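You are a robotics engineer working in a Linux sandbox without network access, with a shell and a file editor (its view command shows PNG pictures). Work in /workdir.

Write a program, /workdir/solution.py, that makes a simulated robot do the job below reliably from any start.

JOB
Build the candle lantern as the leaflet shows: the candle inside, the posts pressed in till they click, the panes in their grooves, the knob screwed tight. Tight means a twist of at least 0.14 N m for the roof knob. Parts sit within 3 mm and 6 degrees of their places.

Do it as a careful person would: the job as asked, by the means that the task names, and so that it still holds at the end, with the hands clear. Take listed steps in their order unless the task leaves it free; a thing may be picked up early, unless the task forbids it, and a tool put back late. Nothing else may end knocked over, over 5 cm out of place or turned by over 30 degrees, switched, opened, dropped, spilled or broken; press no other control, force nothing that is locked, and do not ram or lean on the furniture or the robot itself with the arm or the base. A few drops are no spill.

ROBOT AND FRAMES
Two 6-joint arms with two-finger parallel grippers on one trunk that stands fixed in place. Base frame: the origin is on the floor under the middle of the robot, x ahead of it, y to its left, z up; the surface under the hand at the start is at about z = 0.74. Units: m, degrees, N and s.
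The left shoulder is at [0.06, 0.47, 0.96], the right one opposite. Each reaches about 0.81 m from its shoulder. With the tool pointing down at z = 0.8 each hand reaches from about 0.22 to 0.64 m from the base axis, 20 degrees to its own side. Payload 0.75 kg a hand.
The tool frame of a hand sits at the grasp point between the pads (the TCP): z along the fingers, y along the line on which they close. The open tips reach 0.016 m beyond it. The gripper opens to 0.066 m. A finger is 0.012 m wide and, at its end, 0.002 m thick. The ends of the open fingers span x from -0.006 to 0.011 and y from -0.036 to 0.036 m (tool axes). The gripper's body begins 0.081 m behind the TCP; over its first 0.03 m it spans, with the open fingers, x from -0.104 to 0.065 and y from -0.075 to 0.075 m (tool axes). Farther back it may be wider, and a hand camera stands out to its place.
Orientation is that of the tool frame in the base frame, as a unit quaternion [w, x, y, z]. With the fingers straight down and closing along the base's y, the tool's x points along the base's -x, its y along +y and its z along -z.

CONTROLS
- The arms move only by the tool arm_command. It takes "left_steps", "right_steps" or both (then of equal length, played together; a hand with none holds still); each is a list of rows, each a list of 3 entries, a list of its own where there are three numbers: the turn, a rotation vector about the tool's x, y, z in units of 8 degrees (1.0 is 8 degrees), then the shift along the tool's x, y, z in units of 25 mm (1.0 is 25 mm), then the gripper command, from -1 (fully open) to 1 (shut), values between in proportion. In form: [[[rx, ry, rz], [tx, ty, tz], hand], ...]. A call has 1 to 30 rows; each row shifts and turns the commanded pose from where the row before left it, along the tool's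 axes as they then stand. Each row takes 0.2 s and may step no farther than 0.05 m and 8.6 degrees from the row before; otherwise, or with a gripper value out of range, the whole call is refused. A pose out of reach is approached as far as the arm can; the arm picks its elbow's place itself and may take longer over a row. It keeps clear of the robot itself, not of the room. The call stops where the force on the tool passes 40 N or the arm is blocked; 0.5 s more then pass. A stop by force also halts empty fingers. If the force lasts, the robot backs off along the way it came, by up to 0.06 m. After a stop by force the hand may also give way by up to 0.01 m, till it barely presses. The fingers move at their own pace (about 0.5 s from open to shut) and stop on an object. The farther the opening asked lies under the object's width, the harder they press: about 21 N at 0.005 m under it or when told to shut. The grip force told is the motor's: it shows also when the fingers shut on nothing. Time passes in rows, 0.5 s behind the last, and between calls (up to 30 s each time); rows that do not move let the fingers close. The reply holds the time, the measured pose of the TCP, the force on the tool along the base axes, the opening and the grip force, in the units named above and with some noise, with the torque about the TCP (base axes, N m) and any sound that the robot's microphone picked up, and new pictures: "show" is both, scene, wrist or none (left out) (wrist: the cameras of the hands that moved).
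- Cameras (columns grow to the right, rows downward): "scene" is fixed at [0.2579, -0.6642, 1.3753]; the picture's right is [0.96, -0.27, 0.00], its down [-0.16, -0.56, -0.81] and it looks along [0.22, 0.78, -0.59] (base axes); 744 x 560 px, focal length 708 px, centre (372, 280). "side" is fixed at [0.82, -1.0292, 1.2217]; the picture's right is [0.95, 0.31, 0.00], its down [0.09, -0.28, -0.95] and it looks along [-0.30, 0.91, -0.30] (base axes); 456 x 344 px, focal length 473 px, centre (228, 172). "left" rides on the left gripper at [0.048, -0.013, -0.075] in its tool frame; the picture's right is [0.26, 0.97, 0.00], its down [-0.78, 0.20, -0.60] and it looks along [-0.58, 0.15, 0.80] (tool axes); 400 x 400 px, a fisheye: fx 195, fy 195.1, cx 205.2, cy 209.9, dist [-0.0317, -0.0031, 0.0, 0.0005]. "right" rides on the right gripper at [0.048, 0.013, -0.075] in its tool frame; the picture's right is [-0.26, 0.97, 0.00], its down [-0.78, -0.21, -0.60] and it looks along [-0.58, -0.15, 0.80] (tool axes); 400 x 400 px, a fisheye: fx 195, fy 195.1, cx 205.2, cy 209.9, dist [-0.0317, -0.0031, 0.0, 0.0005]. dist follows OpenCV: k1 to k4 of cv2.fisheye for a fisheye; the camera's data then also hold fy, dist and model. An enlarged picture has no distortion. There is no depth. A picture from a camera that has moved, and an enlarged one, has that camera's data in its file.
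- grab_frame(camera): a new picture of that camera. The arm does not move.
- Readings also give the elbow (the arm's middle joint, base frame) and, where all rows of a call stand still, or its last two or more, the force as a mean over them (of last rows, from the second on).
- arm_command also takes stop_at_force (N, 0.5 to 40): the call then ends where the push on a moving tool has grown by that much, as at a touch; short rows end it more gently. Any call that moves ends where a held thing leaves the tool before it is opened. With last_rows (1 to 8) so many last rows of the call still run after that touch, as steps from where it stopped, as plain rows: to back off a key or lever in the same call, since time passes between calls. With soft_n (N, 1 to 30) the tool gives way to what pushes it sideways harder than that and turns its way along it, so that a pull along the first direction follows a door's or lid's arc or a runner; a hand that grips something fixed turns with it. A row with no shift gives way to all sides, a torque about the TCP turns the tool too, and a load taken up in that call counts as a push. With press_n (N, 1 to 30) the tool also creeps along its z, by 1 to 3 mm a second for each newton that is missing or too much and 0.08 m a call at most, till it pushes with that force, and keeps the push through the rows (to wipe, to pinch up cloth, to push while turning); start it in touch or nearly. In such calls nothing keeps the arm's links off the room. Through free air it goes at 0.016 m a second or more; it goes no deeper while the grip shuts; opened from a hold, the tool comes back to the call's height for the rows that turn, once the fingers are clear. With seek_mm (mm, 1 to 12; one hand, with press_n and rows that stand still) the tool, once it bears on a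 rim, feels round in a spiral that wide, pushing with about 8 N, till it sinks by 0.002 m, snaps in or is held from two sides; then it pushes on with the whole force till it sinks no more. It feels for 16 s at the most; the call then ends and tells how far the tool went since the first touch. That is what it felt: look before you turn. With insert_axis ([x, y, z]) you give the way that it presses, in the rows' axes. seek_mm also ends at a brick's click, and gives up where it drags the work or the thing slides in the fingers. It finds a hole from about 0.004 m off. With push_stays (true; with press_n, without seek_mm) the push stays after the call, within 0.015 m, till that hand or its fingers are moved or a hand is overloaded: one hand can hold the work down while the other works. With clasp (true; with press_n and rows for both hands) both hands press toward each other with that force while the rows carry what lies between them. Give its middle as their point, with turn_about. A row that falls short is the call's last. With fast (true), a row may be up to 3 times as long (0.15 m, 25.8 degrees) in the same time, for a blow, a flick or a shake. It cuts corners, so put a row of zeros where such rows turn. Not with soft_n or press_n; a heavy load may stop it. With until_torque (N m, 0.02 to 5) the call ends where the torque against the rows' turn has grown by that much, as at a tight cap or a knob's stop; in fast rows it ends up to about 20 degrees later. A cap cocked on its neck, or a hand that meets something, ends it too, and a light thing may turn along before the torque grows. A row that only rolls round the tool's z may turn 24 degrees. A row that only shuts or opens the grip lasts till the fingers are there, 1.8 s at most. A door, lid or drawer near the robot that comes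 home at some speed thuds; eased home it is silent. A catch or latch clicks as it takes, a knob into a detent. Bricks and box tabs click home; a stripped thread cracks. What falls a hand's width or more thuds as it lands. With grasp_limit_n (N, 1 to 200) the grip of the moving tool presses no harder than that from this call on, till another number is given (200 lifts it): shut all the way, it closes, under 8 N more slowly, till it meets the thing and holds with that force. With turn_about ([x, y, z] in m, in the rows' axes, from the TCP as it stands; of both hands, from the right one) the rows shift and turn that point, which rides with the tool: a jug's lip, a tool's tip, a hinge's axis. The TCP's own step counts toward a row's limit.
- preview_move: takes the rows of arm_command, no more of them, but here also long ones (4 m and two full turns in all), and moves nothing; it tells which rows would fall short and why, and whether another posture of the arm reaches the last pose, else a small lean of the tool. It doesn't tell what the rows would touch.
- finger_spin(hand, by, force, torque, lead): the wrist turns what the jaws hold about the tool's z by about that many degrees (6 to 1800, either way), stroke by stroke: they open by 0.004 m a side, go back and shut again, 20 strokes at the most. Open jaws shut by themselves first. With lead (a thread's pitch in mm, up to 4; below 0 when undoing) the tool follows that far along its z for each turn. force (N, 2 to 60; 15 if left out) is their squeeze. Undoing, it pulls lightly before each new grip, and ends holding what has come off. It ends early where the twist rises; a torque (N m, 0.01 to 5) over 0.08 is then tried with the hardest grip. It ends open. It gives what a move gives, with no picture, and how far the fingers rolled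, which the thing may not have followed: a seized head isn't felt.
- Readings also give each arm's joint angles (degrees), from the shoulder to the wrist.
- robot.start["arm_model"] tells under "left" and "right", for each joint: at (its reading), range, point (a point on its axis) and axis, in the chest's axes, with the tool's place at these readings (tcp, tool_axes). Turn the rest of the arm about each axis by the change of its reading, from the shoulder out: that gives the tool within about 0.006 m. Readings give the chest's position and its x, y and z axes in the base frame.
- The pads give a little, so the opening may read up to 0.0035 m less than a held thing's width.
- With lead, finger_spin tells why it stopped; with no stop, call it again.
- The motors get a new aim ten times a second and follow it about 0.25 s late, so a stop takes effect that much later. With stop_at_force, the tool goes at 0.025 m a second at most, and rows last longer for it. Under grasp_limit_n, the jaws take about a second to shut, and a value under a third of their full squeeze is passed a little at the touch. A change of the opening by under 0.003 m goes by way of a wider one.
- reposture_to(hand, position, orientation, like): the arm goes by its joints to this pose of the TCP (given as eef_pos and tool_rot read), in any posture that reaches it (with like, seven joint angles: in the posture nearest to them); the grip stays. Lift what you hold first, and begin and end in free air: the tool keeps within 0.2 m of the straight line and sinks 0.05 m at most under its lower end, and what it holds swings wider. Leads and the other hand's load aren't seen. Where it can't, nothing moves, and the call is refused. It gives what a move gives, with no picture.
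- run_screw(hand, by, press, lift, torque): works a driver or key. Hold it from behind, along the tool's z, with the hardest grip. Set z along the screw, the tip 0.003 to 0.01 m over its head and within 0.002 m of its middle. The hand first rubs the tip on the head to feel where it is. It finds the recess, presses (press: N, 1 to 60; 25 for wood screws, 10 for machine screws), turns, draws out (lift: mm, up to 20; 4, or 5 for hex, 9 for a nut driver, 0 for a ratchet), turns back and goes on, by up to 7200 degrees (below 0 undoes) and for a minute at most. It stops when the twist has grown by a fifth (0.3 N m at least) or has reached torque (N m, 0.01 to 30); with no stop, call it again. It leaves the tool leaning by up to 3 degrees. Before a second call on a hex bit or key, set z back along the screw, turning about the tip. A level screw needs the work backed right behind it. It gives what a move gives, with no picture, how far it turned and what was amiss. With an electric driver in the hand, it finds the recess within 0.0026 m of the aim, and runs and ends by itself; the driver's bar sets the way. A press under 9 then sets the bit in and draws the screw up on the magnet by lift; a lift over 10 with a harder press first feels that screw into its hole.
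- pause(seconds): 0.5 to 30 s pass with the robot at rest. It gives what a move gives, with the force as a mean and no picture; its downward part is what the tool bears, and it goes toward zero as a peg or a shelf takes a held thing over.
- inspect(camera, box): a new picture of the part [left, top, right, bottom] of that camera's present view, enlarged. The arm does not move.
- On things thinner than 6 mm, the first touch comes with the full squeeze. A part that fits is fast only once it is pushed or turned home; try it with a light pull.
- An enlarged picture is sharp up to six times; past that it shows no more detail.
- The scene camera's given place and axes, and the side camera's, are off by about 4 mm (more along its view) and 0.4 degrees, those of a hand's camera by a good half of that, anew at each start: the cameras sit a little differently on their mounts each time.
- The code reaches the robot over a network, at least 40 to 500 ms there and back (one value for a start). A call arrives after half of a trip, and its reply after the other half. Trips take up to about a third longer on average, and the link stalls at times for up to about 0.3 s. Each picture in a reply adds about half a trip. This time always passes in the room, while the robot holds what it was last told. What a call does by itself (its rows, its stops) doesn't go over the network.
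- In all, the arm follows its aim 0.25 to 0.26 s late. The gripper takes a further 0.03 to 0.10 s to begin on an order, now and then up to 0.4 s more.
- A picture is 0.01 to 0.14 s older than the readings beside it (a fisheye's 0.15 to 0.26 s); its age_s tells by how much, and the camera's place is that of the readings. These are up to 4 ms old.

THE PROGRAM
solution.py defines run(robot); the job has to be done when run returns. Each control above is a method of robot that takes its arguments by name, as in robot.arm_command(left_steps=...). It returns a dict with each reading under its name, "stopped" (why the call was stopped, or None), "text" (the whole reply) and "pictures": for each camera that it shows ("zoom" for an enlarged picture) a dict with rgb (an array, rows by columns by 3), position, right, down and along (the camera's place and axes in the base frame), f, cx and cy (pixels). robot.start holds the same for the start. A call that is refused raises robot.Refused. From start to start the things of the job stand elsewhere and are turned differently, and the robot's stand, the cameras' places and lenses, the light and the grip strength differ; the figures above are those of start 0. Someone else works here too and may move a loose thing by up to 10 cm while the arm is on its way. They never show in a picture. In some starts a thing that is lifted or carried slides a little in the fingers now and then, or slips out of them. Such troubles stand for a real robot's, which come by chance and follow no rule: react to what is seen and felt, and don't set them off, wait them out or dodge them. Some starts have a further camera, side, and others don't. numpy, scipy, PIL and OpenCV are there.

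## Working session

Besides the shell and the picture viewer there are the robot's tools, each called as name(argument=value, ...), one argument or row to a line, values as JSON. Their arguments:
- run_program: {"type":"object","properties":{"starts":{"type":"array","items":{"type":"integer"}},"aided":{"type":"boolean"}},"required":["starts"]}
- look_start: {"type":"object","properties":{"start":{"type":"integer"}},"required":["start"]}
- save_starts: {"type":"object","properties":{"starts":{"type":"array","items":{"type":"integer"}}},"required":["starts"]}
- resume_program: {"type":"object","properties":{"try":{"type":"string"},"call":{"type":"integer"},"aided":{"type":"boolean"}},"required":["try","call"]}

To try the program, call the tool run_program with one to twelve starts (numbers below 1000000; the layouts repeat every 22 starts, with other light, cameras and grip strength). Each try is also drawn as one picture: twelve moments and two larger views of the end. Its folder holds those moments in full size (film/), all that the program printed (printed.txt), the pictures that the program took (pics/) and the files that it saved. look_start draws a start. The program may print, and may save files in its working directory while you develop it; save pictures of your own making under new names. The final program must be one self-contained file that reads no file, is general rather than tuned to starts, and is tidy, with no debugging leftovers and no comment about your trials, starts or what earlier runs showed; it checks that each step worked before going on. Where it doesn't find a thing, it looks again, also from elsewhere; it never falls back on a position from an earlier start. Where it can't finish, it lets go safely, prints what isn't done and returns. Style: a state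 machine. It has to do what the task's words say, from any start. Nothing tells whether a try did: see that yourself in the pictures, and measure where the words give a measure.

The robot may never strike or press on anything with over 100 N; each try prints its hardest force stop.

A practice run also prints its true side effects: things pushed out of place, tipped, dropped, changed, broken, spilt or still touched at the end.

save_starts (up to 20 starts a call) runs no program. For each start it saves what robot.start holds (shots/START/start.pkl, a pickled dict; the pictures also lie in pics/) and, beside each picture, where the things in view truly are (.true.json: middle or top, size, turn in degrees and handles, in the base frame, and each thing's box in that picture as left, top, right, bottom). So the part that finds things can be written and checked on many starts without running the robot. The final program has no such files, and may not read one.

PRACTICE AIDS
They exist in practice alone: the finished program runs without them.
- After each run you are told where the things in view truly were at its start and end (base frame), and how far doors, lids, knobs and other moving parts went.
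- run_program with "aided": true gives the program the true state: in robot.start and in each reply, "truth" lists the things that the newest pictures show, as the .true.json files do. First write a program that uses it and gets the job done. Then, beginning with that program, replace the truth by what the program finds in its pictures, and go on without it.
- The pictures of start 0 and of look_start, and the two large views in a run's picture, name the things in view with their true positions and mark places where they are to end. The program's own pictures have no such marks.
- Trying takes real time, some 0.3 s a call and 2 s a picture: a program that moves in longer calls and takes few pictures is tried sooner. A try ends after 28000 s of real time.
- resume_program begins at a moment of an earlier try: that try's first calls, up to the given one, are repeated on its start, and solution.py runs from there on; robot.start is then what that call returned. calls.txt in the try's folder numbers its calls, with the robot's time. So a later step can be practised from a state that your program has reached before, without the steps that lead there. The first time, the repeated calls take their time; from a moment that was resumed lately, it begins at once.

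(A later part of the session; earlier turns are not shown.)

```bash
cd /workdir && cat src/40_arm.py; cat src/50_world.py src/55_find.py
```

```text
# ---------------------------------------------------------------- the arms

UPPER_ARM, FOREARM, WRIST = 0.30594, 0.3, 0.1998
TOOL_AXES = np.array([[0, 0, 1.0], [0, 1, 0], [-1, 0, 0]])
JOINT_LOW = np.array([-150, -150, 16, -110, 14, -170]) * DEG
JOINT_HIGH = np.array([150, -9.2, 150, 110, 122, 170]) * DEG
STIFFNESS = np.array([4.0, 5.0, 4.5, 2.0, 2.8, 1.0]) / DEG
FULL_OPENING = 0.066


class Trouble(Exception):
    """A step did not go as planned; the state machine looks again and decides anew."""


def forward(q):
    """The tool's pose from the shoulder."""
    upper = rot_z(q[0]) @ rot_y(q[1])
    lower = upper @ rot_y(q[2])
    hand = lower @ rot_x(q[3]) @ rot_y(q[4]) @ rot_x(q[5])
    return pose(UPPER_ARM * upper[:, 0] + FOREARM * lower[:, 0] + WRIST * hand[:, 0], hand @ TOOL_AXES)


def backward(T):
    """The elbow-up joint angles for a tool pose from the shoulder; the elbow is straight where it is too far."""
    x, y, z = T[:3, 3] - WRIST * T[:3, 2]
    bend = (x * x + y * y + z * z - UPPER_ARM ** 2 - FOREARM ** 2) / (2 * UPPER_ARM * FOREARM)
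    elbow = math.acos(min(1.0, max(-1.0, bend)))
    swing = math.atan2(y, x)
    lift = -math.atan2(z, math.hypot(x, y)) - math.atan2(FOREARM * math.sin(elbow), UPPER_ARM + FOREARM * math.cos(elbow))
    M = (rot_z(swing) @ rot_y(lift + elbow)).T @ T[:3, :3] @ TOOL_AXES.T
    return np.array([swing, lift, elbow, math.atan2(M[1, 0], -M[2, 0]), math.acos(min(1.0, max(-1.0, M[0, 0]))),
                     math.atan2(M[0, 1], M[0, 2])])


def pointing(heading, pitch=0.0):
    """The tool's axes with the fingers down, leaning by pitch toward heading and closing across it."""
    return rot_z(heading) @ rot_y(-pitch) @ np.diag([-1.0, 1, -1])


def levers(q):
    """How the tool shifts and turns along its own axes for a turn of each joint."""
    here = forward(q)
    return np.stack([gap(here, forward(q + d)) for d in np.eye(6) * 1e-6], axis=1) / 1e-6


class Friction:
    """Learns where the joints come to rest: at their aim plus sag, short of it by drag in the way they came."""

    REVERSAL = np.array([0.08, 0.1, 0.15, 0.12, 0.15, 0.12]) * DEG
    DRIFT = np.r_[0.2, 0.4, 0.4, 0.4, 0.4, 0.4, 0.02, 0.08, 0.04, 0.02, 0.02, 0.02] * DEG
    SCATTER = np.r_[[0.5 * MM] * 3, [0.17 * DEG] * 3]

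    def __init__(self):
        self.sag = np.array([0, 0.65, 0, 0, 0, 0]) * DEG
        self.drag = np.array([0.14, 0.78, 0.36, 0.2, 0.25, 0.15]) * DEG
        self.doubt = np.diag((2 * self.DRIFT) ** 2)

    def forget(self, share):
        self.doubt += np.diag(self.DRIFT ** 2) * min(share, 1.0)

    def learn(self, q, miss, ways):
        back = np.linalg.inv(levers(q))
        noise = back @ np.diag(self.SCATTER ** 2) @ back.T + np.diag((0.4 * self.REVERSAL) ** 2)
        H = np.hstack([np.eye(6), -np.diag(ways)])
        gain = self.doubt @ H.T @ np.linalg.inv(H @ self.doubt @ H.T + noise)
        step = gain @ miss
        self.sag = self.sag + step[:6]
        self.drag = np.clip(self.drag + step[6:], 0, 1.5 * DEG)
        self.doubt = self.doubt - gain @ H @ self.doubt


class Arm:
    """Moves one arm in true poses. Its flaws are the offsets of its joints, its root and its camera."""

    spread = np.r_[[3 * DEG] * 6, [3 * MM] * 3, [0.2 * DEG] * 3, [2.5 * MM] * 3, [0.3 * DEG] * 3]
    jitter = np.r_[[0.25 * MM] * 3, [0.07 * DEG] * 3]

    def __init__(self, robot, name):
        self.robot, self.name = robot, name
        self.side = 1 if name == "left" else -1
        self.shoulder = pose((0.06, 0.47 * self.side, 0.96))
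        self.flaws = np.zeros(len(self.spread))
        self.held = self.grasped = None
        self.asked = FULL_OPENING
        self.snaps, self.adrift = 0, False
        self._read(robot.start)
        self.mount = inv(self.shoulder @ forward(self.q)) @ View(robot.start["pictures"][name]).T
        self.friction = Friction()
        self.aim = self.shoulder @ forward(self.q - self.friction.sag)

    def _read(self, reply):
        w, x, y, z = reply[self.name + "_tool_rot"]
        read = pose(reply[self.name + "_eef_pos"], Rotation.from_quat([x, y, z, w]).as_matrix())
        self.q = backward(inv(self.shoulder) @ read)
        self.opening = reply[self.name + "_gripper_width"]
        self.force = np.array(reply[self.name + "_contact_force"])
        self.twist = float(np.dot(reply[self.name + "_torque"], -self.tool[:3, 2]))
        self.snaps += "snap" in reply.get("text", "")

    def tool_at(self, q, flaws=None):
        flaws = self.flaws if flaws is None else flaws
        return nudged(self.shoulder, flaws[6:12]) @ forward(q + flaws[:6])

    def camera_at(self, q, flaws=None):
        flaws = self.flaws if flaws is None else flaws
        return nudged(self.tool_at(q, flaws) @ self.mount, flaws[12:])

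    @property
    def tool(self):
        return self.tool_at(self.q)

    def joints(self, T):
        return backward(inv(nudged(self.shoulder, self.flaws[6:12])) @ T) - self.flaws[:6]

    def slack(self, T):
        """How far the joint nearest to its limit is from it, in radians; below zero out of reach."""
        q = self.joints(T)
        return float(min((q - JOINT_LOW).min(), (JOINT_HIGH - q).min()))

    def heading_to(self, point):
        return math.atan2(point[1] - self.shoulder[1, 3], point[0] - self.shoulder[0, 3])

    # -- commands

    def _row(self, step):
        grip = float(np.clip(1 - 2 * self.asked / FULL_OPENING, -1, 1))
        return [(step[3:] / (8 * DEG)).tolist(), (step[:3] / (25 * MM)).tolist(), grip]

    def _send(self, rows, options):
        """Plays the rows. True if they ended early at the torque that the options ask for."""
        size = math.ceil(len(rows) / math.ceil(len(rows) / 30))
        for first in range(0, len(rows), size):
            try:
                reply = self.robot.arm_command(**{self.name + "_steps": rows[first:first + size]}, **options)
            except self.robot.Refused as refusal:
                self.aim = self.shoulder @ forward(self.q)
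                raise Trouble(f"the {self.name} arm refused: {refusal}") from refusal
            self._read(reply)
            self.adrift |= "out of reach" in reply["text"]
            if reply["stopped"]:
                self.aim, self.adrift = self.shoulder @ forward(self.q), False
                if "until_torque" in options and "torque" in reply["stopped"]:
                    return True
                raise Trouble(f"the {self.name} arm {reply['stopped']}")
        return False

    def _aim_at(self, path, options):
        """Aims at the joint angles of the path, one row for each, more where a step is too long."""
        rows = []
        for q in path:
            goal = self.shoulder @ forward(q - self.friction.sag)
            step = gap(self.aim, goal)
            for left in range(max(1, math.ceil(max(norm(step[:3]) / 0.048, norm(step[3:]) / (8.3 * DEG)))), 0, -1):
                step = gap(self.aim, goal) / left
                rows.append(self._row(step))
                self.aim = nudged(self.aim, step)
        self._send(rows, options)

    def _bend(self, q, force):
        """How much farther the soft joints must aim for the tool to push with that force."""
        return levers(q)[:3].T @ self.tool_at(q)[:3, :3].T @ force / STIFFNESS

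    def follow(self, path, free=True, push=None, pull=None, **options):
        """Follows a path of joint angles, each aimed at beyond its friction.

        In free air the miss at its end teaches the friction, or else where the aim lies, if a row has fallen short.
        push is a force that builds up at the end of the path; pull is one that is kept up all the way.
        """
        friction, ways, aims = self.friction, np.zeros(6), []
        for before, q in zip([self.q] + path, path):
            ways = np.clip(ways + (q - before) / friction.REVERSAL, -1, 1)
            aims.append(q + friction.drag * ways)
        friction.forget(0.004 + np.abs(path[-1] - self.q).max() / (40 * DEG))
        if pull is not None:
            aims = [aim + self._bend(path[-1], pull) for aim in aims + aims[-1:]]
        elif push is not None:
            count = 2 + int(norm(push) / 2)
            aims += [aims[-1] + self._bend(path[-1], push) * min(1.0, k / count) for k in range(1, count + 3)]
        else:
            aims += aims[-1:] * 2 + path[-1:]
        self._aim_at(aims, options)
        if free and self.adrift:
            self.aim, self.adrift = self.shoulder @ forward(self.q - friction.sag), False
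            friction.forget(1.0)
        elif free:
            friction.learn(self.q, self.q - path[-1], ways)

    def haul(self, way, press):
        """Drags what the fingers pinch along tool poses, pulling the harder the more it lags. Gives the last lag."""
        pull = np.zeros(3)
        for k, T in enumerate(way + way[-1:] * 4):
            self.follow(self.line(self.tool, T, 0.02), free=False, pull=pull - press * UP)
            lag = (T[:3, 3] - self.tool[:3, 3]) * (1, 1, 0)
            print("    haul", k, (lag * 1000).round(1), "dz %.1f" % ((self.tool[2, 3] - T[2, 3]) * 1000), pull.round(1), round(press, 1), self.force, round(self.opening * 1000, 1))  #D
            if norm(lag) > 0.04 or (k >= len(way) - 1 and norm(lag) < 0.0045):
                break
            press = min(12.0, press + 2000 * max(0.0, self.tool[2, 3] - T[2, 3] - 0.5 * MM))
            pull = pull + 280 * lag
            pull *= min(1.0, 20 / max(norm(pull), 1e-9))
        return norm(lag)

    def roll(self, angle, step, rests=0, **options):
        """Turns the last joint alone. True if a torque that the options ask for has ended the turn."""
        count = max(1, math.ceil(abs(angle) / step))
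        self.aim = self.aim @ pose(R=rot_z(angle))
        rows = [self._row(np.r_[np.zeros(5), angle / count])] * count + [self._row(np.zeros(6))] * rests
        return self._send(rows, options)

    def relax(self):
        """Stops pushing."""
        self._aim_at([self.q] * 2, {})

    def grip(self, opening, **options):
        self.asked = min(opening, FULL_OPENING)
        self._send([self._row(np.zeros(6))] * 3, options)

    def line(self, start, end, pace):
        """Joint angles along a straight line, so many metres to the row."""
        step = gap(start, end)
        count = max(1, math.ceil(max(norm(step[:3]) / pace, norm(step[3:]) / (4 * pace))))
        return [self.joints(nudged(start, step * k / count)) for k in range(1, count + 1)]

    def glide(self, T, pace=0.01, **how):
        self.follow(self.line(self.tool, T, pace), **how)

    def settle(self, T, within, height, point=(0, 0, 0), tries=6):
        """Comes to rest at T in free air, with that point of the tool's frame so near to its place."""
        for attempt in range(tries + 1):
            miss = apply(T, point) - apply(self.tool, point)
            if (norm(miss[:2]) < within and abs(miss[2]) < height and norm(gap(self.tool, T)[3:]) < 0.8 * DEG
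                    or attempt == tries or attempt >= 3 and norm(miss) > 4 * MM):
                return miss
            self.glide(T, 0.008)

    # -- pictures

    def hand_solids(self, T, opening):
        fingers = [(FINGERS[side], T @ pose((0, side * opening / 2, 0))) for side in (-1, 1)]
        return fingers + [(PALM, T), (LENSES[self.side], T)]

    def solids(self, q):
        """The upper arm, the forearm and the hand at those joint angles."""
        upper = self.shoulder @ pose(R=rot_z(q[0]) @ rot_y(q[1]))
        return [(LINK, upper), (LINK, upper @ pose((UPPER_ARM, 0, 0), rot_y(q[2]))),
                *self.hand_solids(self.tool_at(q), self.opening)]

    def _placed(self, data):
        view = View(data)
        view.owner, view.q = self, backward(inv(self.shoulder) @ view.T @ inv(self.mount))
        view.T = self.camera_at(view.q)
        view.blockers = self.hand_solids(self.tool_at(view.q), self.opening)[:3]
        return view

    def look(self):
        return self._placed(self.robot.grab_frame(camera=self.name)["pictures"][self.name])

    def zoom(self, view, points):
        """An enlarged picture round those points of the view."""
        return self._placed(self.robot.inspect(camera=self.name, box=view.box(points))["pictures"]["zoom"])


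class Watcher:
    """A camera that is fixed in the room. Its flaws are the error of its given pose."""

    spread = np.r_[4 * MM, 4 * MM, 8 * MM, [0.4 * DEG] * 3]
    jitter = np.r_[[0.05 * MM] * 3, [0.005 * DEG] * 3]

    def __init__(self, robot, name, arms):
        self.robot, self.name, self.arms = robot, name, arms
        self.flaws = np.zeros(6)

    def camera_at(self, given, flaws=None):
        return nudged(given, self.flaws if flaws is None else flaws)

    def _placed(self, data):
        view = View(data)
        view.owner, view.q = self, view.T
        view.T = self.camera_at(view.q)
        view.blockers = [body for arm in self.arms for body in arm.solids(arm.q)]
        return view

    def look(self):
        return self._placed(self.robot.grab_frame(camera=self.name)["pictures"][self.name])

    def zoom(self, view, points):
        return self._placed(self.robot.inspect(camera=self.name, box=view.box(points))["pictures"]["zoom"])


# ---------------------------------------------------------------- what is known of the table

LEFT_WALL = 0.61
LEAFLET_FOOT = 0.725
LEAFLET_LEAN = 30 * DEG


class Thing:
    """A part or a rack. It rides with its parent, a thing or an arm, if it has one."""

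    def __init__(self, kind, parent=None, at=(0, 0, 0)):
        self.kind, self.shape = kind, SHAPES[kind]
        self.parent, self.local = parent, pose(np.array(at) * MM)
        self.home, self.lost, self.nests = None, parent is None, ()
        self.hauled, self.failures = 0, []

    def put(self, T, parent=None):
        self.parent, self.lost = parent, False
        self.local = inv(self._frame()) @ T

    def lose(self, *nests):
        """It has to be looked for, on the table and in these nests: each a holder, or None, and a pose in it."""
        self.put(self.T)
        self.lost, self.nests = True, nests

    def _frame(self):
        if self.parent is None:
            return np.eye(4)
        return self.parent.tool if isinstance(self.parent, Arm) else self.parent.T

    @property
    def T(self):
        return self._frame() @ self.local

    @property
    def root(self):
        return self.parent.root if isinstance(self.parent, Thing) else self


class World:
    """The kit, the large things first, and the table's near edge. A thing counts as lost until it is seen."""

    def __init__(self):
        self.kit = [Thing(kind) for kind in ("base", "frame", "roof", "post rack", "pane rack", "candle", "socket", "knob")]
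        self.kit += [Thing("post", self.one("post rack"), (sx * RACK_SPAN, sy * RACK_SPAN, RACK_TOP)) for sx, sy in CORNERS]
        self.kit += [Thing("pane", self.one("pane rack"), (0, y, SLOT_FLOOR)) for y in SLOTS]
        self.edge = None

    @property
    def things(self):
        return [thing for thing in self.kit if not thing.root.lost]

    def lost(self):
        return [thing for thing in self.kit if thing.lost]

    def all(self, kind):
        return [thing for thing in self.things if thing.kind == kind]

    def one(self, kind):
        return next(thing for thing in self.kit if thing.kind == kind)

    def roots(self):
        return [thing for thing in self.things if thing.parent is None]

    def children(self, parent):
        return [thing for thing in self.kit if thing.parent is parent]

    def members(self, root):
        return [thing for thing in self.kit if thing.root is root]

    def solids(self, without=()):
        return [(thing.shape, thing.T) for thing in self.things if thing not in without]

    def group(self, root, without=None, panes=False):
        """The shapes that ride rigidly with a thing, and everything else. Panes rattle, so they are mostly left out."""
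        members = [thing for thing in self.members(root)
                   if thing is root or (panes or thing.kind != "pane") and thing is not without]
        back = inv(root.T)
        return [(thing.shape, back @ thing.T) for thing in members], self.solids(members)


def place_of(T):
    return np.array([T[0, 3], T[1, 3], yaw_of(T)])


def on_table(place):
    return upright(place[0], place[1], TABLE, place[2])


def box_distances(places, shape, points):
    """How far each of the points lies from the shape's outer box at each place (x, y, yaw)."""
    x, y = (points[:, k] - places[..., k, None] for k in (0, 1))
    c, s = np.cos(places[..., 2, None]), np.sin(places[..., 2, None])
    hx, hy, _ = shape.corners.max(0)
    return np.hypot(np.maximum(np.abs(c * x + s * y) - hx, 0), np.maximum(np.abs(c * y - s * x) - hy, 0))


def clearance(bodies, obstacles):
    """The least distance between two lists of placed shapes, up to 5 cm."""
    least = 0.05
    for shape, T in bodies:
        for other, where in obstacles:
            if norm(apply(T, shape.middle) - apply(where, other.middle)) < shape.radius + other.radius + least:
                relative = inv(T) @ where
                least = min(least, shape.distance(apply(relative, np.vstack([other.points[::2], other.corners]))),
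                            other.distance(apply(inv(relative), np.vstack([shape.points[::2], shape.corners]))))
    return least


def room_clearance(bodies):
    """The least distance of placed shapes from the leaflet's stand, the wall, the table or the robot's own plate."""
    points = np.vstack([apply(T, shape.corners) for shape, T in bodies])
    heights = points[:, 2] - TABLE
    stand = (LEAFLET_FOOT - points[:, 0]) * math.cos(LEAFLET_LEAN) + heights * math.sin(LEAFLET_LEAN)
    return min(stand.min(), LEFT_WALL - points[:, 1].max(), heights.min(), clearance(bodies, [(PLATE, np.eye(4))]) - 0.008)


def aim_view(view, world):
    """Turns a hand camera's pose till the things' outlines lie roughly on the picture."""
    group = [(thing.shape, inv(view.T) @ thing.T) for thing in world.things if thing.kind != "pane"]
    span = np.arange(-8, 8.1, 0.7) * DEG
    turns = np.array([(x, y, z) for x in span for y in span for z in np.arange(-6, 6.1, 2) * DEG])
    poses = np.repeat(view.T[None], len(turns), axis=0)
    poses[:, :3, :3] = view.T[:3, :3] @ Rotation.from_rotvec(turns).as_matrix()
    start = poses[Outline(view, group, view.T).scores(poses, 2).argmax()]
    fit = refine([view], group, start, np.r_[[10 * MM] * 3, [3 * DEG] * 3], reaches=(6, 6, 4, 3))
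    view.T = view.T @ inv(fit.T) @ view.T
    return fit


def calibrate(views, world, reaches=(5, 4, 3, 2, 2)):
    """Fits the cameras' flaws and the places of the things on the table to all views at once.

    Returns for each thing the share of its outline that lies on edges, view by view.
    """
    owners = list(dict.fromkeys(view.owner for view in views))
    roots = world.roots()
    spreads = ([owner.spread for owner in owners] + [view.owner.jitter for view in views]
               + [np.array([0.05, 0.05, 0.5])] * len(roots))
    ends = np.cumsum([len(spread) for spread in spreads])
    place = {key: np.arange(end - len(spread), end) for key, spread, end in zip(owners + views + roots, spreads, ends)}
    stiffness = 1 / np.concatenate(spreads) ** 2
    level = np.eye(6)[:, [0, 1, 5]]
    softness = np.diag(np.r_[[0.2 * MM] * 3, [0.2 * DEG] * 3] ** 2)
    jitters = {view: gap(view.owner.camera_at(view.q), view.T) for view in views}
    supports = {}
    for reach in reaches:
        found = []
        for view in views:
            for root in roots:
                outline = Outline(view, *world.group(root)[:1], root.T, world.group(root)[1])
                if len(outline) >= 20:
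                    found.append((view, root, Evidence(outline, reach)))
        levers = {view: np.stack([gap(view.owner.camera_at(view.q), view.owner.camera_at(view.q, view.owner.flaws + d))
                                  for d in np.eye(len(view.owner.spread)) * 1e-6], axis=1) / 1e-6 for view in views}
        for width in WIDTHS * reach:
            H = np.diag(stiffness)
            b = -stiffness * np.concatenate([owner.flaws for owner in owners] + [jitters[view] for view in views]
                                            + [np.zeros(3 * len(roots))])
            supports = {root: [] for root in roots}
            for view, root, evidence in found:
                information, pull, hits = evidence.weigh(root.T, width)
                supports[root].append(hits / evidence.weights.sum())
                soften = np.linalg.inv(np.eye(6) + information @ softness) * min(1.0, supports[root][-1] / 0.7) ** 4
                seen = -adjoint(inv(root.T) @ view.T)
                J = np.hstack([seen @ levers[view], seen, level])
                index = np.r_[place[view.owner], place[view], place[root]]
                H[np.ix_(index, index)] += J.T @ soften @ information @ J
                b[index] += J.T @ soften @ pull
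            step = np.linalg.solve(H, b)
            for owner in owners:
                owner.flaws = owner.flaws + step[place[owner]]
            for view in views:
                jitters[view] = jitters[view] + step[place[view]]
                view.T = nudged(view.owner.camera_at(view.q), jitters[view])
            for root in roots:
                root.put(nudged(root.T, level @ step[place[root]]))
    return supports


# ---------------------------------------------------------------- finding things

ON_TABLE = np.r_[0.01, 0.01, 0.3 * MM, 0.1 * DEG, 0.1 * DEG, 6 * DEG]
ASKEW = np.r_[5 * MM, 5 * MM, 5 * MM, 8 * DEG, 8 * DEG, 6 * DEG]
FOLDS = {"base": 4, "frame": 4, "roof": 4, "post rack": 4, "pane rack": 2}
PRESENT, FOUND = 0.36, 0.45
TILE = 0.075
TILES = [(x, y) for x in np.arange(0.27, 0.74, TILE) for y in np.arange(-0.31, 0.40, TILE)]


def alone(thing):
    return [(thing.shape, np.eye(4))]


def sits(fit, T):
    """Whether the fit shows a part resting level at T."""
    off = gap(T, fit.T)
    return fit.match > PRESENT and max(norm(off[:2]), abs(off[2])) < 4.5 * MM and norm(off[3:5]) < 3.5 * DEG


def seek(views, world, thing, T):
    """The fit of a part that rests at T, or else stands near it, perhaps high or askew."""
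    group, others = alone(thing), world.solids([thing])
    fit = refine(views, group, T, ASKEW, others)
    print("  seek", thing.kind, round(fit.match, 2), fit.count, fmt(gap(T, fit.T)))  #D
    if sits(fit, T):
        return Fit(T, fit.count, fit.support, fit.match)
    starts = [sweep(views, group, lifted(T, lift), 0.012, 0.0015, others=others)[0] for lift in (0.0, 0.005)]
    return max([fit] + [refine(views, group, start, ASKEW, others) for start in starts], key=lambda fit: fit.match)


def find(scanned, views, world, thing):
    """Looks for a lost thing on the table and in its nests, and puts it where it shows best."""
    options = [] if thing.kind in ("post", "pane") else [(search(scanned, views, world, thing), None, FOUND)]
    for holder, local in thing.nests:
        if holder is None or not holder.root.lost:
            options.append((seek(views, world, thing, holder.T @ local if holder else local), holder, PRESENT))
    print("  find", thing.kind, [(round(float(fit.match), 2), holder and holder.kind) for fit, holder, _ in options])  #D
    options = [(fit, holder) for fit, holder, least in options if fit.match > least]
    if options:
        fit, holder = max(options, key=lambda option: option[0].match)
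        if thing.home is None or apart(fit.T, thing.T) > 0.03:
            thing.home = fit.T
        thing.put(fit.T if holder else on_table(place_of(fit.T)), holder)


def fair_share(group):
    """How many points of a group's outline must be in view for a match to be trusted."""
    return 0.3 * sum(len(shape.points) for shape, _ in group)


def candidates(views, world, thing):
    """For each tile of the table, the free place where the thing's outline matches the pictures best; the best first."""
    group, _ = world.group(thing, panes=True)
    fold = FOLDS.get(thing.kind)
    step, blur, yaws = (0.005, 2.5, np.arange(0, 360 / fold, 9) * DEG) if fold else (0.003, 1.5, [0.0])
    span = np.arange(step / 2, TILE, step) - TILE / 2
    found = []
    for tile in TILES:
        spots = np.array([(x, y) for x in span for y in span]) + tile
        for other in world.roots():
            spots = spots[box_distances(place_of(other.T), other.shape, spots) > thing.shape.corners[:, 0].max() - 0.012]
        best = (0.0, None)
        for yaw in yaws if len(spots) else ():
            T = on_table((*tile, yaw))
            poses = np.repeat(T[None], len(spots), axis=0)
            poses[:, :2, 3] = spots
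            scores = mean_scores([Outline(view, group, T) for view in views], poses, blur, fair_share(group))
            best = max(best, (scores.max(), poses[scores.argmax()]), key=lambda entry: entry[0])
        found += [best] if best[0] > 0 else []
    return [T for _, T in sorted(found, key=lambda entry: -entry[0])]


def search(scanned, views, world, thing):
    """The best fit in all the views of those places for a lost thing that the scanned views suggest.

    Edges on the rim of a known thing do not count, and a place near where it was last seen counts for more.
    """
    group, others = world.group(thing, panes=True)
    yaws = np.arange(-4, 5, 4) * DEG if thing.kind in FOLDS else [0.0]
    fits = []
    for T in candidates(scanned, world, thing)[:12]:
        T, _ = sweep(scanned, group, T, 0.006, 0.0015, yaws)
        fit = refine(views, group, T, ON_TABLE, others, reaches=(3, 2))
        outlines = [Outline(view, group, fit.T, others, 4 * MM) for view in views]
        least = max(fair_share(group), 0.4 * sum(len(Outline(view, group, fit.T)) for view in views))
        if clearance([(thing.shape, fit.T)], others) > -3 * MM:
            near = thing.home is not None and apart(fit.T, thing.T) < 0.13
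            fits.append(Fit(fit.T, fit.count, fit.support, mean_scores(outlines, [fit.T], 1, least)[0] + 0.06 * near))
    fits.sort(key=lambda fit: -fit.match)  #D
    if fits: print("  search", thing.kind, "%.2f/%.2f" % (fits[0].match, max([0] + [f.match for f in fits if apart(f.T, fits[0].T) > 0.015])), show(fits[0].T))  #D
    return max(fits, key=lambda fit: fit.match, default=Fit(thing.T))


def near_edge(views, world):
    """The x of the table's near edge."""
    line = Shape()
    line.line((0, -250, 0), (0, 350, 0))
    xs = np.arange(0.17, min(thing.T[0, 3] for thing in world.roots()), 0.001)
    scores = []
    for part in np.array_split(xs, 8):
        poses = [on_table((x, 0, 0)) for x in part]
        outlines = [Outline(view, [(line, np.eye(4))], poses[len(poses) // 2], world.solids()) for view in views]
        scores += list(mean_scores(outlines, poses, 1))
    print("  edge", xs[np.argmax(scores)].round(3), np.round(np.max(scores), 2), np.round(np.max(np.array(scores)[np.abs(xs - xs[np.argmax(scores)]) > 0.008]), 2))  #D
    return float(xs[np.argmax(scores)])
```

```bash
cd /workdir && cat src/10_geometry.py src/20_shapes.py
```

```text
import math

import cv2
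import numpy as np
from scipy.spatial import ConvexHull, cKDTree
from scipy.spatial.transform import Rotation

MM = 0.001
DEG = math.pi / 180
UP = np.array([0.0, 0.0, 1.0])
TABLE = 0.74


# ---------------------------------------------------------------- geometry

def norm(v):
    return float(np.linalg.norm(v))


def unit(v):
    return np.asarray(v, float) / max(norm(v), 1e-12)


def wrap(angle, period=2 * math.pi):
    return (angle + period / 2) % period - period / 2


def turn(vector):
    return cv2.Rodrigues(np.array(vector, float))[0]


def turn_vector(R):
    skew = np.array([R[2, 1] - R[1, 2], R[0, 2] - R[2, 0], R[1, 0] - R[0, 1]]) / 2
    cosine = (np.trace(R) - 1) / 2
    if cosine < -0.9:
        return Rotation.from_matrix(R).as_rotvec()
    return unit(skew) * math.atan2(norm(skew), cosine)


def rot_x(a):
    c, s = math.cos(a), math.sin(a)
    return np.array([[1.0, 0, 0], [0, c, -s], [0, s, c]])


def rot_y(a):
    c, s = math.cos(a), math.sin(a)
    return np.array([[c, 0, s], [0, 1.0, 0], [-s, 0, c]])


def rot_z(a):
    c, s = math.cos(a), math.sin(a)
    return np.array([[c, -s, 0], [s, c, 0], [0, 0, 1.0]])


def pose(p=(0, 0, 0), R=None):
    T = np.eye(4)
    T[:3, 3] = p
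    if R is not None:
        T[:3, :3] = R
    return T


def upright(x, y, z, yaw=0.0):
    return pose((x, y, z), rot_z(yaw))


def inv(T):
    return pose(-T[:3, :3].T @ T[:3, 3], T[:3, :3].T)


def apply(T, points):
    return np.asarray(points) @ T[:3, :3].T + T[:3, 3]


def shifted(T, shift):
    return pose(T[:3, 3] + shift, T[:3, :3])


def lifted(T, height):
    return shifted(T, UP * height)


def nudged(T, step):
    """T shifted by step[:3] and turned by step[3:], both along its own axes."""
    return T @ pose(step[:3], turn(step[3:]))


def gap(A, B):
    """The step that nudges A into B."""
    D = inv(A) @ B
    return np.r_[D[:3, 3], turn_vector(D[:3, :3])]


def adjoint(T):
    """Carries a small step along T's own axes over to the frame in which T is given."""
    A = np.kron(np.eye(2), T[:3, :3])
    A[:3, 3:] = np.cross(T[:3, 3], T[:3, :3].T).T
    return A


def yaw_of(T):
    return math.atan2(T[1, 0] - T[0, 1], T[0, 0] + T[1, 1])


def lean_of(T):
    return math.acos(min(1.0, max(-1.0, T[2, 2])))


def apart(A, B):
    return norm(A[:2, 3] - B[:2, 3])


# ---------------------------------------------------------------- the parts' shapes

class Shape:
    """Edges, round flanks and convex solids of a part. Given in mm, kept in m; z is up from its seat."""

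    def __init__(self, spacing=3.0, clear=False):
        self.spacing, self.clear = spacing, clear
        self.corners = np.zeros((0, 3))
        self.points = np.zeros((0, 3))
        self.tangents = np.zeros((0, 3))
        self.weights = np.zeros(0)
        self.ids = np.zeros(0, int)
        self.flanks = []
        self.solids = []
        self.middle, self.radius = np.zeros(3), 0.0

    def _edge(self, points, tangents, weight):
        self.ids = np.r_[self.ids, np.full(len(points), len(self.ids))]
        self.points = np.vstack([self.points, points * MM])
        self.tangents = np.vstack([self.tangents, tangents])
        self.weights = np.r_[self.weights, np.full(len(points), weight)]

    def line(self, a, b, weight=1.0, trim=1.0, spacing=None):
        a, b = np.array(a, float), np.array(b, float)
        length = norm(b - a)
        count = max(2, round((length - 2 * trim) / (spacing or self.spacing)) + 1)
        along = np.linspace(trim, length - trim, count)[:, None]
        self._edge(a + unit(b - a) * along, np.tile(unit(b - a), (count, 1)), weight)

    def rectangle(self, hx, hy, z, at=(0, 0), **how):
        corners = [(at[0] + sx * hx, at[1] + sy * hy, z) for sx, sy in CORNERS]
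        for k in range(4):
            self.line(corners[k - 1], corners[k], **how)

    def circle(self, radius, z, at=(0, 0), weight=1.0):
        count = max(12, round(2 * math.pi * radius / self.spacing))
        a = np.arange(count) * 2 * math.pi / count
        self._edge(np.c_[at[0] + radius * np.cos(a), at[1] + radius * np.sin(a), np.full(count, z)],
                   np.c_[-np.sin(a), np.cos(a), np.zeros(count)], weight)

    def flank(self, radius, low, high, at=(0, 0), weight=1.0):
        heights = np.linspace(low, high, max(3, round((high - low) / self.spacing) + 1))
        self.flanks.append((np.array(at) * MM, radius * MM, heights * MM, weight))

    def hull(self, corners):
        corners = np.array(corners, float) * MM
        self.solids.append(np.unique(ConvexHull(corners).equations.round(7), axis=0))
        self.corners = np.vstack([self.corners, corners])
        self.middle = (self.corners.min(0) + self.corners.max(0)) / 2
        self.radius = np.linalg.norm(self.corners - self.middle, axis=1).max()

    def block(self, hx, hy, low, high, at=(0, 0)):
        self.hull([(at[0] + sx * hx, at[1] + sy * hy, z) for sx, sy in CORNERS for z in (low, high)])

    def drum(self, radius, low, high):
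        self.hull([(radius * math.cos(a), radius * math.sin(a), z)
                   for a in np.arange(12) * math.pi / 6 for z in (low, high)])

    def samples(self, eye):
        """Edge points with tangents, weights and edge numbers; round flanks as seen from eye."""
        parts = [(self.points, self.tangents, self.weights, self.ids)]
        for k, (at, radius, heights, weight) in enumerate(self.flanks):
            d = eye[:2] - at
            if norm(d) > 1.05 * radius:
                for side in (-1, 1):
                    a = math.atan2(d[1], d[0]) + side * math.acos(radius / norm(d))
                    xy = at + radius * np.array([math.cos(a), math.sin(a)])
                    n = len(heights)
                    parts.append((np.c_[np.tile(xy, (n, 1)), heights], np.tile(UP, (n, 1)),
                                  np.full(n, weight), np.full(n, -4 * k - side - 2)))
        return [np.concatenate(column) for column in zip(*parts)]

    def hides(self, points, eye, margin=0.0):
        """Which points lie behind one of the solids, swollen by the margin, seen from eye."""
        hidden = np.zeros(len(points), bool)
        rays = eye - points
        share = np.clip(((self.middle - points) * rays).sum(1) / (rays * rays).sum(1), 0, 1)
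        if not (np.linalg.norm(points + share[:, None] * rays - self.middle, axis=1) < self.radius + margin).any():
            return hidden
        for planes in self.solids:
            depth = points @ planes[:, :3].T + planes[:, 3] + 0.15 * MM - margin
            rate = rays @ planes[:, :3].T
            rate[np.abs(rate) < 1e-12] = 1e-12
            t = -depth / rate
            enter = np.where(rate < 0, t, 0).max(axis=1)
            leave = np.where(rate > 0, t, 1).min(axis=1)
            hidden |= np.maximum(enter, 0) < np.minimum(leave, 1)
        return hidden

    def distance(self, points):
        """How near the nearest of the points comes to the solids, at the least."""
        if not len(points):
            return 1.0
        return min((points @ planes[:, :3].T + planes[:, 3]).max(axis=1).min() for planes in self.solids)


CORNERS = ((1, 1), (-1, 1), (-1, -1), (1, -1))
POST_SPAN = 44.0
BASE_TOP = 24.0
RECESS_DEPTH = 4.0
SOCKET_FLOOR = 3.0
POST_TOP = 102.0
TENON = 12.0
FRAME_TOP = 12.0
SPIGOT = 7.0
CHIMNEY_TOP = 55.0
STUD_TOP = 64.0
KNOB_TOP = 23.0
RACK_SPAN = 30.0
RACK_TOP = 20.0
SLOTS = (-60.0, -20.0, 20.0, 60.0)
SLOT_FLOOR = 6.0


def base_shape():
    s = Shape(4.0)
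    s.rectangle(66, 66, BASE_TOP, trim=7)
    s.rectangle(66, 66, 0, trim=7, weight=0.4)
    s.circle(23.7, BASE_TOP)
    for sx, sy in CORNERS:
        s.rectangle(5.3, 5.3, BASE_TOP, (sx * POST_SPAN, sy * POST_SPAN), trim=2, spacing=2)
    s.block(66, 62, 0, BASE_TOP)
    s.block(62, 66, 0, BASE_TOP)
    return s


def socket_shape():
    s = Shape(2.5)
    s.circle(23, 16)
    s.circle(21.4, 16, weight=0.5)
    s.circle(23, 0.3, weight=0.7)
    s.flank(23, 2, 14)
    s.drum(23.3, 0, 15.6)
    return s


def candle_shape():
    s = Shape(2.5)
    s.circle(18, 62, weight=0.7)
    s.circle(19.5, 60.6, weight=0.5)
    s.circle(19.5, 1, weight=0.7)
    s.flank(19.5, 4, 58)
    s.drum(19.7, 0, 60.6)
    return s


def post_shape():
    s = Shape(4.0)
    for sx, sy in CORNERS:
        s.line((9 * sx, 9 * sy, 0), (9 * sx, 9 * sy, POST_TOP), trim=3)
        s.block(3.4, 3.4, 0, POST_TOP, (5.6 * sx, 5.6 * sy))
        for a, b in ((9, 2.2), (2.2, 9)):
            s.line((a * sx, b * sy, 0), (a * sx, b * sy, POST_TOP - 8), trim=3)
        for z, inner in ((0, 2.2), (POST_TOP, 3.4)):
            s.line((9 * sx, inner * sy, z), (9 * sx, 9 * sy, z), spacing=1.5)
            s.line((inner * sx, 9 * sy, z), (9 * sx, 9 * sy, z), spacing=1.5)
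    s.block(5, 5, 0, POST_TOP)
    s.flank(3, POST_TOP + 1.5, POST_TOP + 6.5)
    return s


def pane_shape():
    """The pane stands along x; y is through the glass."""
    s = Shape(2.0, clear=True)
    corners = [(38.5, 0), (38.5, 100), (-38.5, 100), (-38.5, 0)]
    for (x0, z0), (x1, z1) in zip(corners, corners[1:] + corners[:1]):
        s.line((x0, -1.5, z0), (x0, 1.5, z0), trim=0.8, spacing=0.35)
        for y in (-1.5, 1.5):
            s.line((x0, y, z0), (x1, y, z1), trim=1.5)
    s.block(38.5, 1.5, 0, 100)
    return s


def frame_shape():
    s = Shape(3.5)
    for z, weight in ((FRAME_TOP, 1.0), (0, 0.5)):
        s.rectangle(55, 55, z, trim=6, weight=weight)
        s.rectangle(33, 33, z, trim=2, weight=weight)
    for sx, sy in CORNERS:
        s.circle(3.7, FRAME_TOP, (sx * POST_SPAN, sy * POST_SPAN))
    for side in (-44, 44):
        s.block(11, 52, 0, FRAME_TOP, (side, 0))
        s.block(52, 11, 0, FRAME_TOP, (0, side))
    return s


def roof_shape():
    s = Shape(3.5)
    eaves, ridge = SPIGOT + 3.5, 33.5
    s.rectangle(58, 58, eaves, trim=3)
    s.rectangle(58, 58, SPIGOT, trim=3, weight=0.5)
    s.rectangle(19.7, 19.7, ridge, trim=3, weight=0.4)
    for sx, sy in CORNERS:
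        s.line((58 * sx, 58 * sy, eaves), (19.7 * sx, 19.7 * sy, ridge), trim=4, weight=0.6)
    s.circle(16.2, CHIMNEY_TOP - 0.4, weight=0.4)
    s.flank(17, ridge + 2, CHIMNEY_TOP - 3, weight=0.6)
    s.flank(3, CHIMNEY_TOP + 1.5, STUD_TOP - 2)
    s.circle(2.4, STUD_TOP - 0.3, weight=0.4)
    s.hull([(h * sx, h * sy, z) for sx, sy in CORNERS for h, z in ((58, SPIGOT), (58, eaves), (19.7, ridge))])
    s.drum(17, ridge, CHIMNEY_TOP - 1)
    return s


def knob_shape():
    s = Shape(2.0)
    s.circle(13.3, 19.3)
    s.circle(11, 21.9, weight=0.5)
    s.circle(13.3, 9.7)
    s.circle(9, 0.3, weight=0.4)
    s.flank(13.3, 11, 18)
    s.drum(13.5, 9.7, 19.3)
    s.drum(11.2, 18, 21.9)
    s.drum(9, 0, 10)
    return s


def post_rack_shape():
    s = Shape(4.0)
    s.rectangle(52, 52, RACK_TOP, trim=7)
    s.rectangle(52, 52, 0, trim=7, weight=0.5)
    s.block(52, 48, 0, RACK_TOP)
    s.block(48, 52, 0, RACK_TOP)
    return s


def pane_rack_shape():
    """The slots run along x."""
    s = Shape(4.0)
    s.rectangle(52, 78, 24, trim=7)
    s.rectangle(52, 78, 0, trim=7, weight=0.5)
    for y in SLOTS:
        for side in (-2, 2):
            s.line((-40, y + side, 24), (40, y + side, 24), trim=3, weight=0.6, spacing=6)
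    s.block(52, 74, 0, 24)
    s.block(48, 78, 0, 24)
    return s


def finger_shape(side):
    """One finger in the tool's axes, its pad at y = 0."""
    s = Shape()
    rings = ((17, -7, 10, 3), (-42, -14, 25, 24), (-72, -18, 27, 26))
    s.hull([(x, side * y, z) for z, back, front, thick in rings for x in (back, front) for y in (-0.5, thick)])
    s.hull([(x, side * y, z) for x in (15, 33) for y in (2, 23) for z in (-43, -66)])
    return s


def palm_shape():
    """The fingers' rail, the bracket behind it and the wrist, in the tool's axes."""
    s = Shape()
    s.block(29, 76, -97, -73, (3, 0))
    s.block(42, 26, -140, -96, (-66, 0))
    s.block(36, 36, -230, -97)
    return s


def lens_shape(side):
    s = Shape()
    s.block(13, 13, -95, -69, (54, -13 * side))
    return s


def link_shape(length):
    s = Shape()
    s.hull([(x, 35 * sy, 35 * sz) for x in (-45, length + 45) for sy, sz in CORNERS])
    return s


def plate_shape():
    """The plate on which the arms stand, in the base frame."""
    s = Shape(15.0)
    s.line((181, -600, 824), (181, 600, 824))
    s.block(100, 600, 780, 824, (81, 0))
    return s


FINGERS = {side: finger_shape(side) for side in (-1, 1)}
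LENSES = {side: lens_shape(side) for side in (-1, 1)}
PALM = palm_shape()
LINK = link_shape(300)
PLATE = plate_shape()
SHAPES = {"base": base_shape(), "socket": socket_shape(), "candle": candle_shape(), "post": post_shape(),
          "pane": pane_shape(), "frame": frame_shape(), "roof": roof_shape(), "knob": knob_shape(),
          "post rack": post_rack_shape(), "pane rack": pane_rack_shape()}
```

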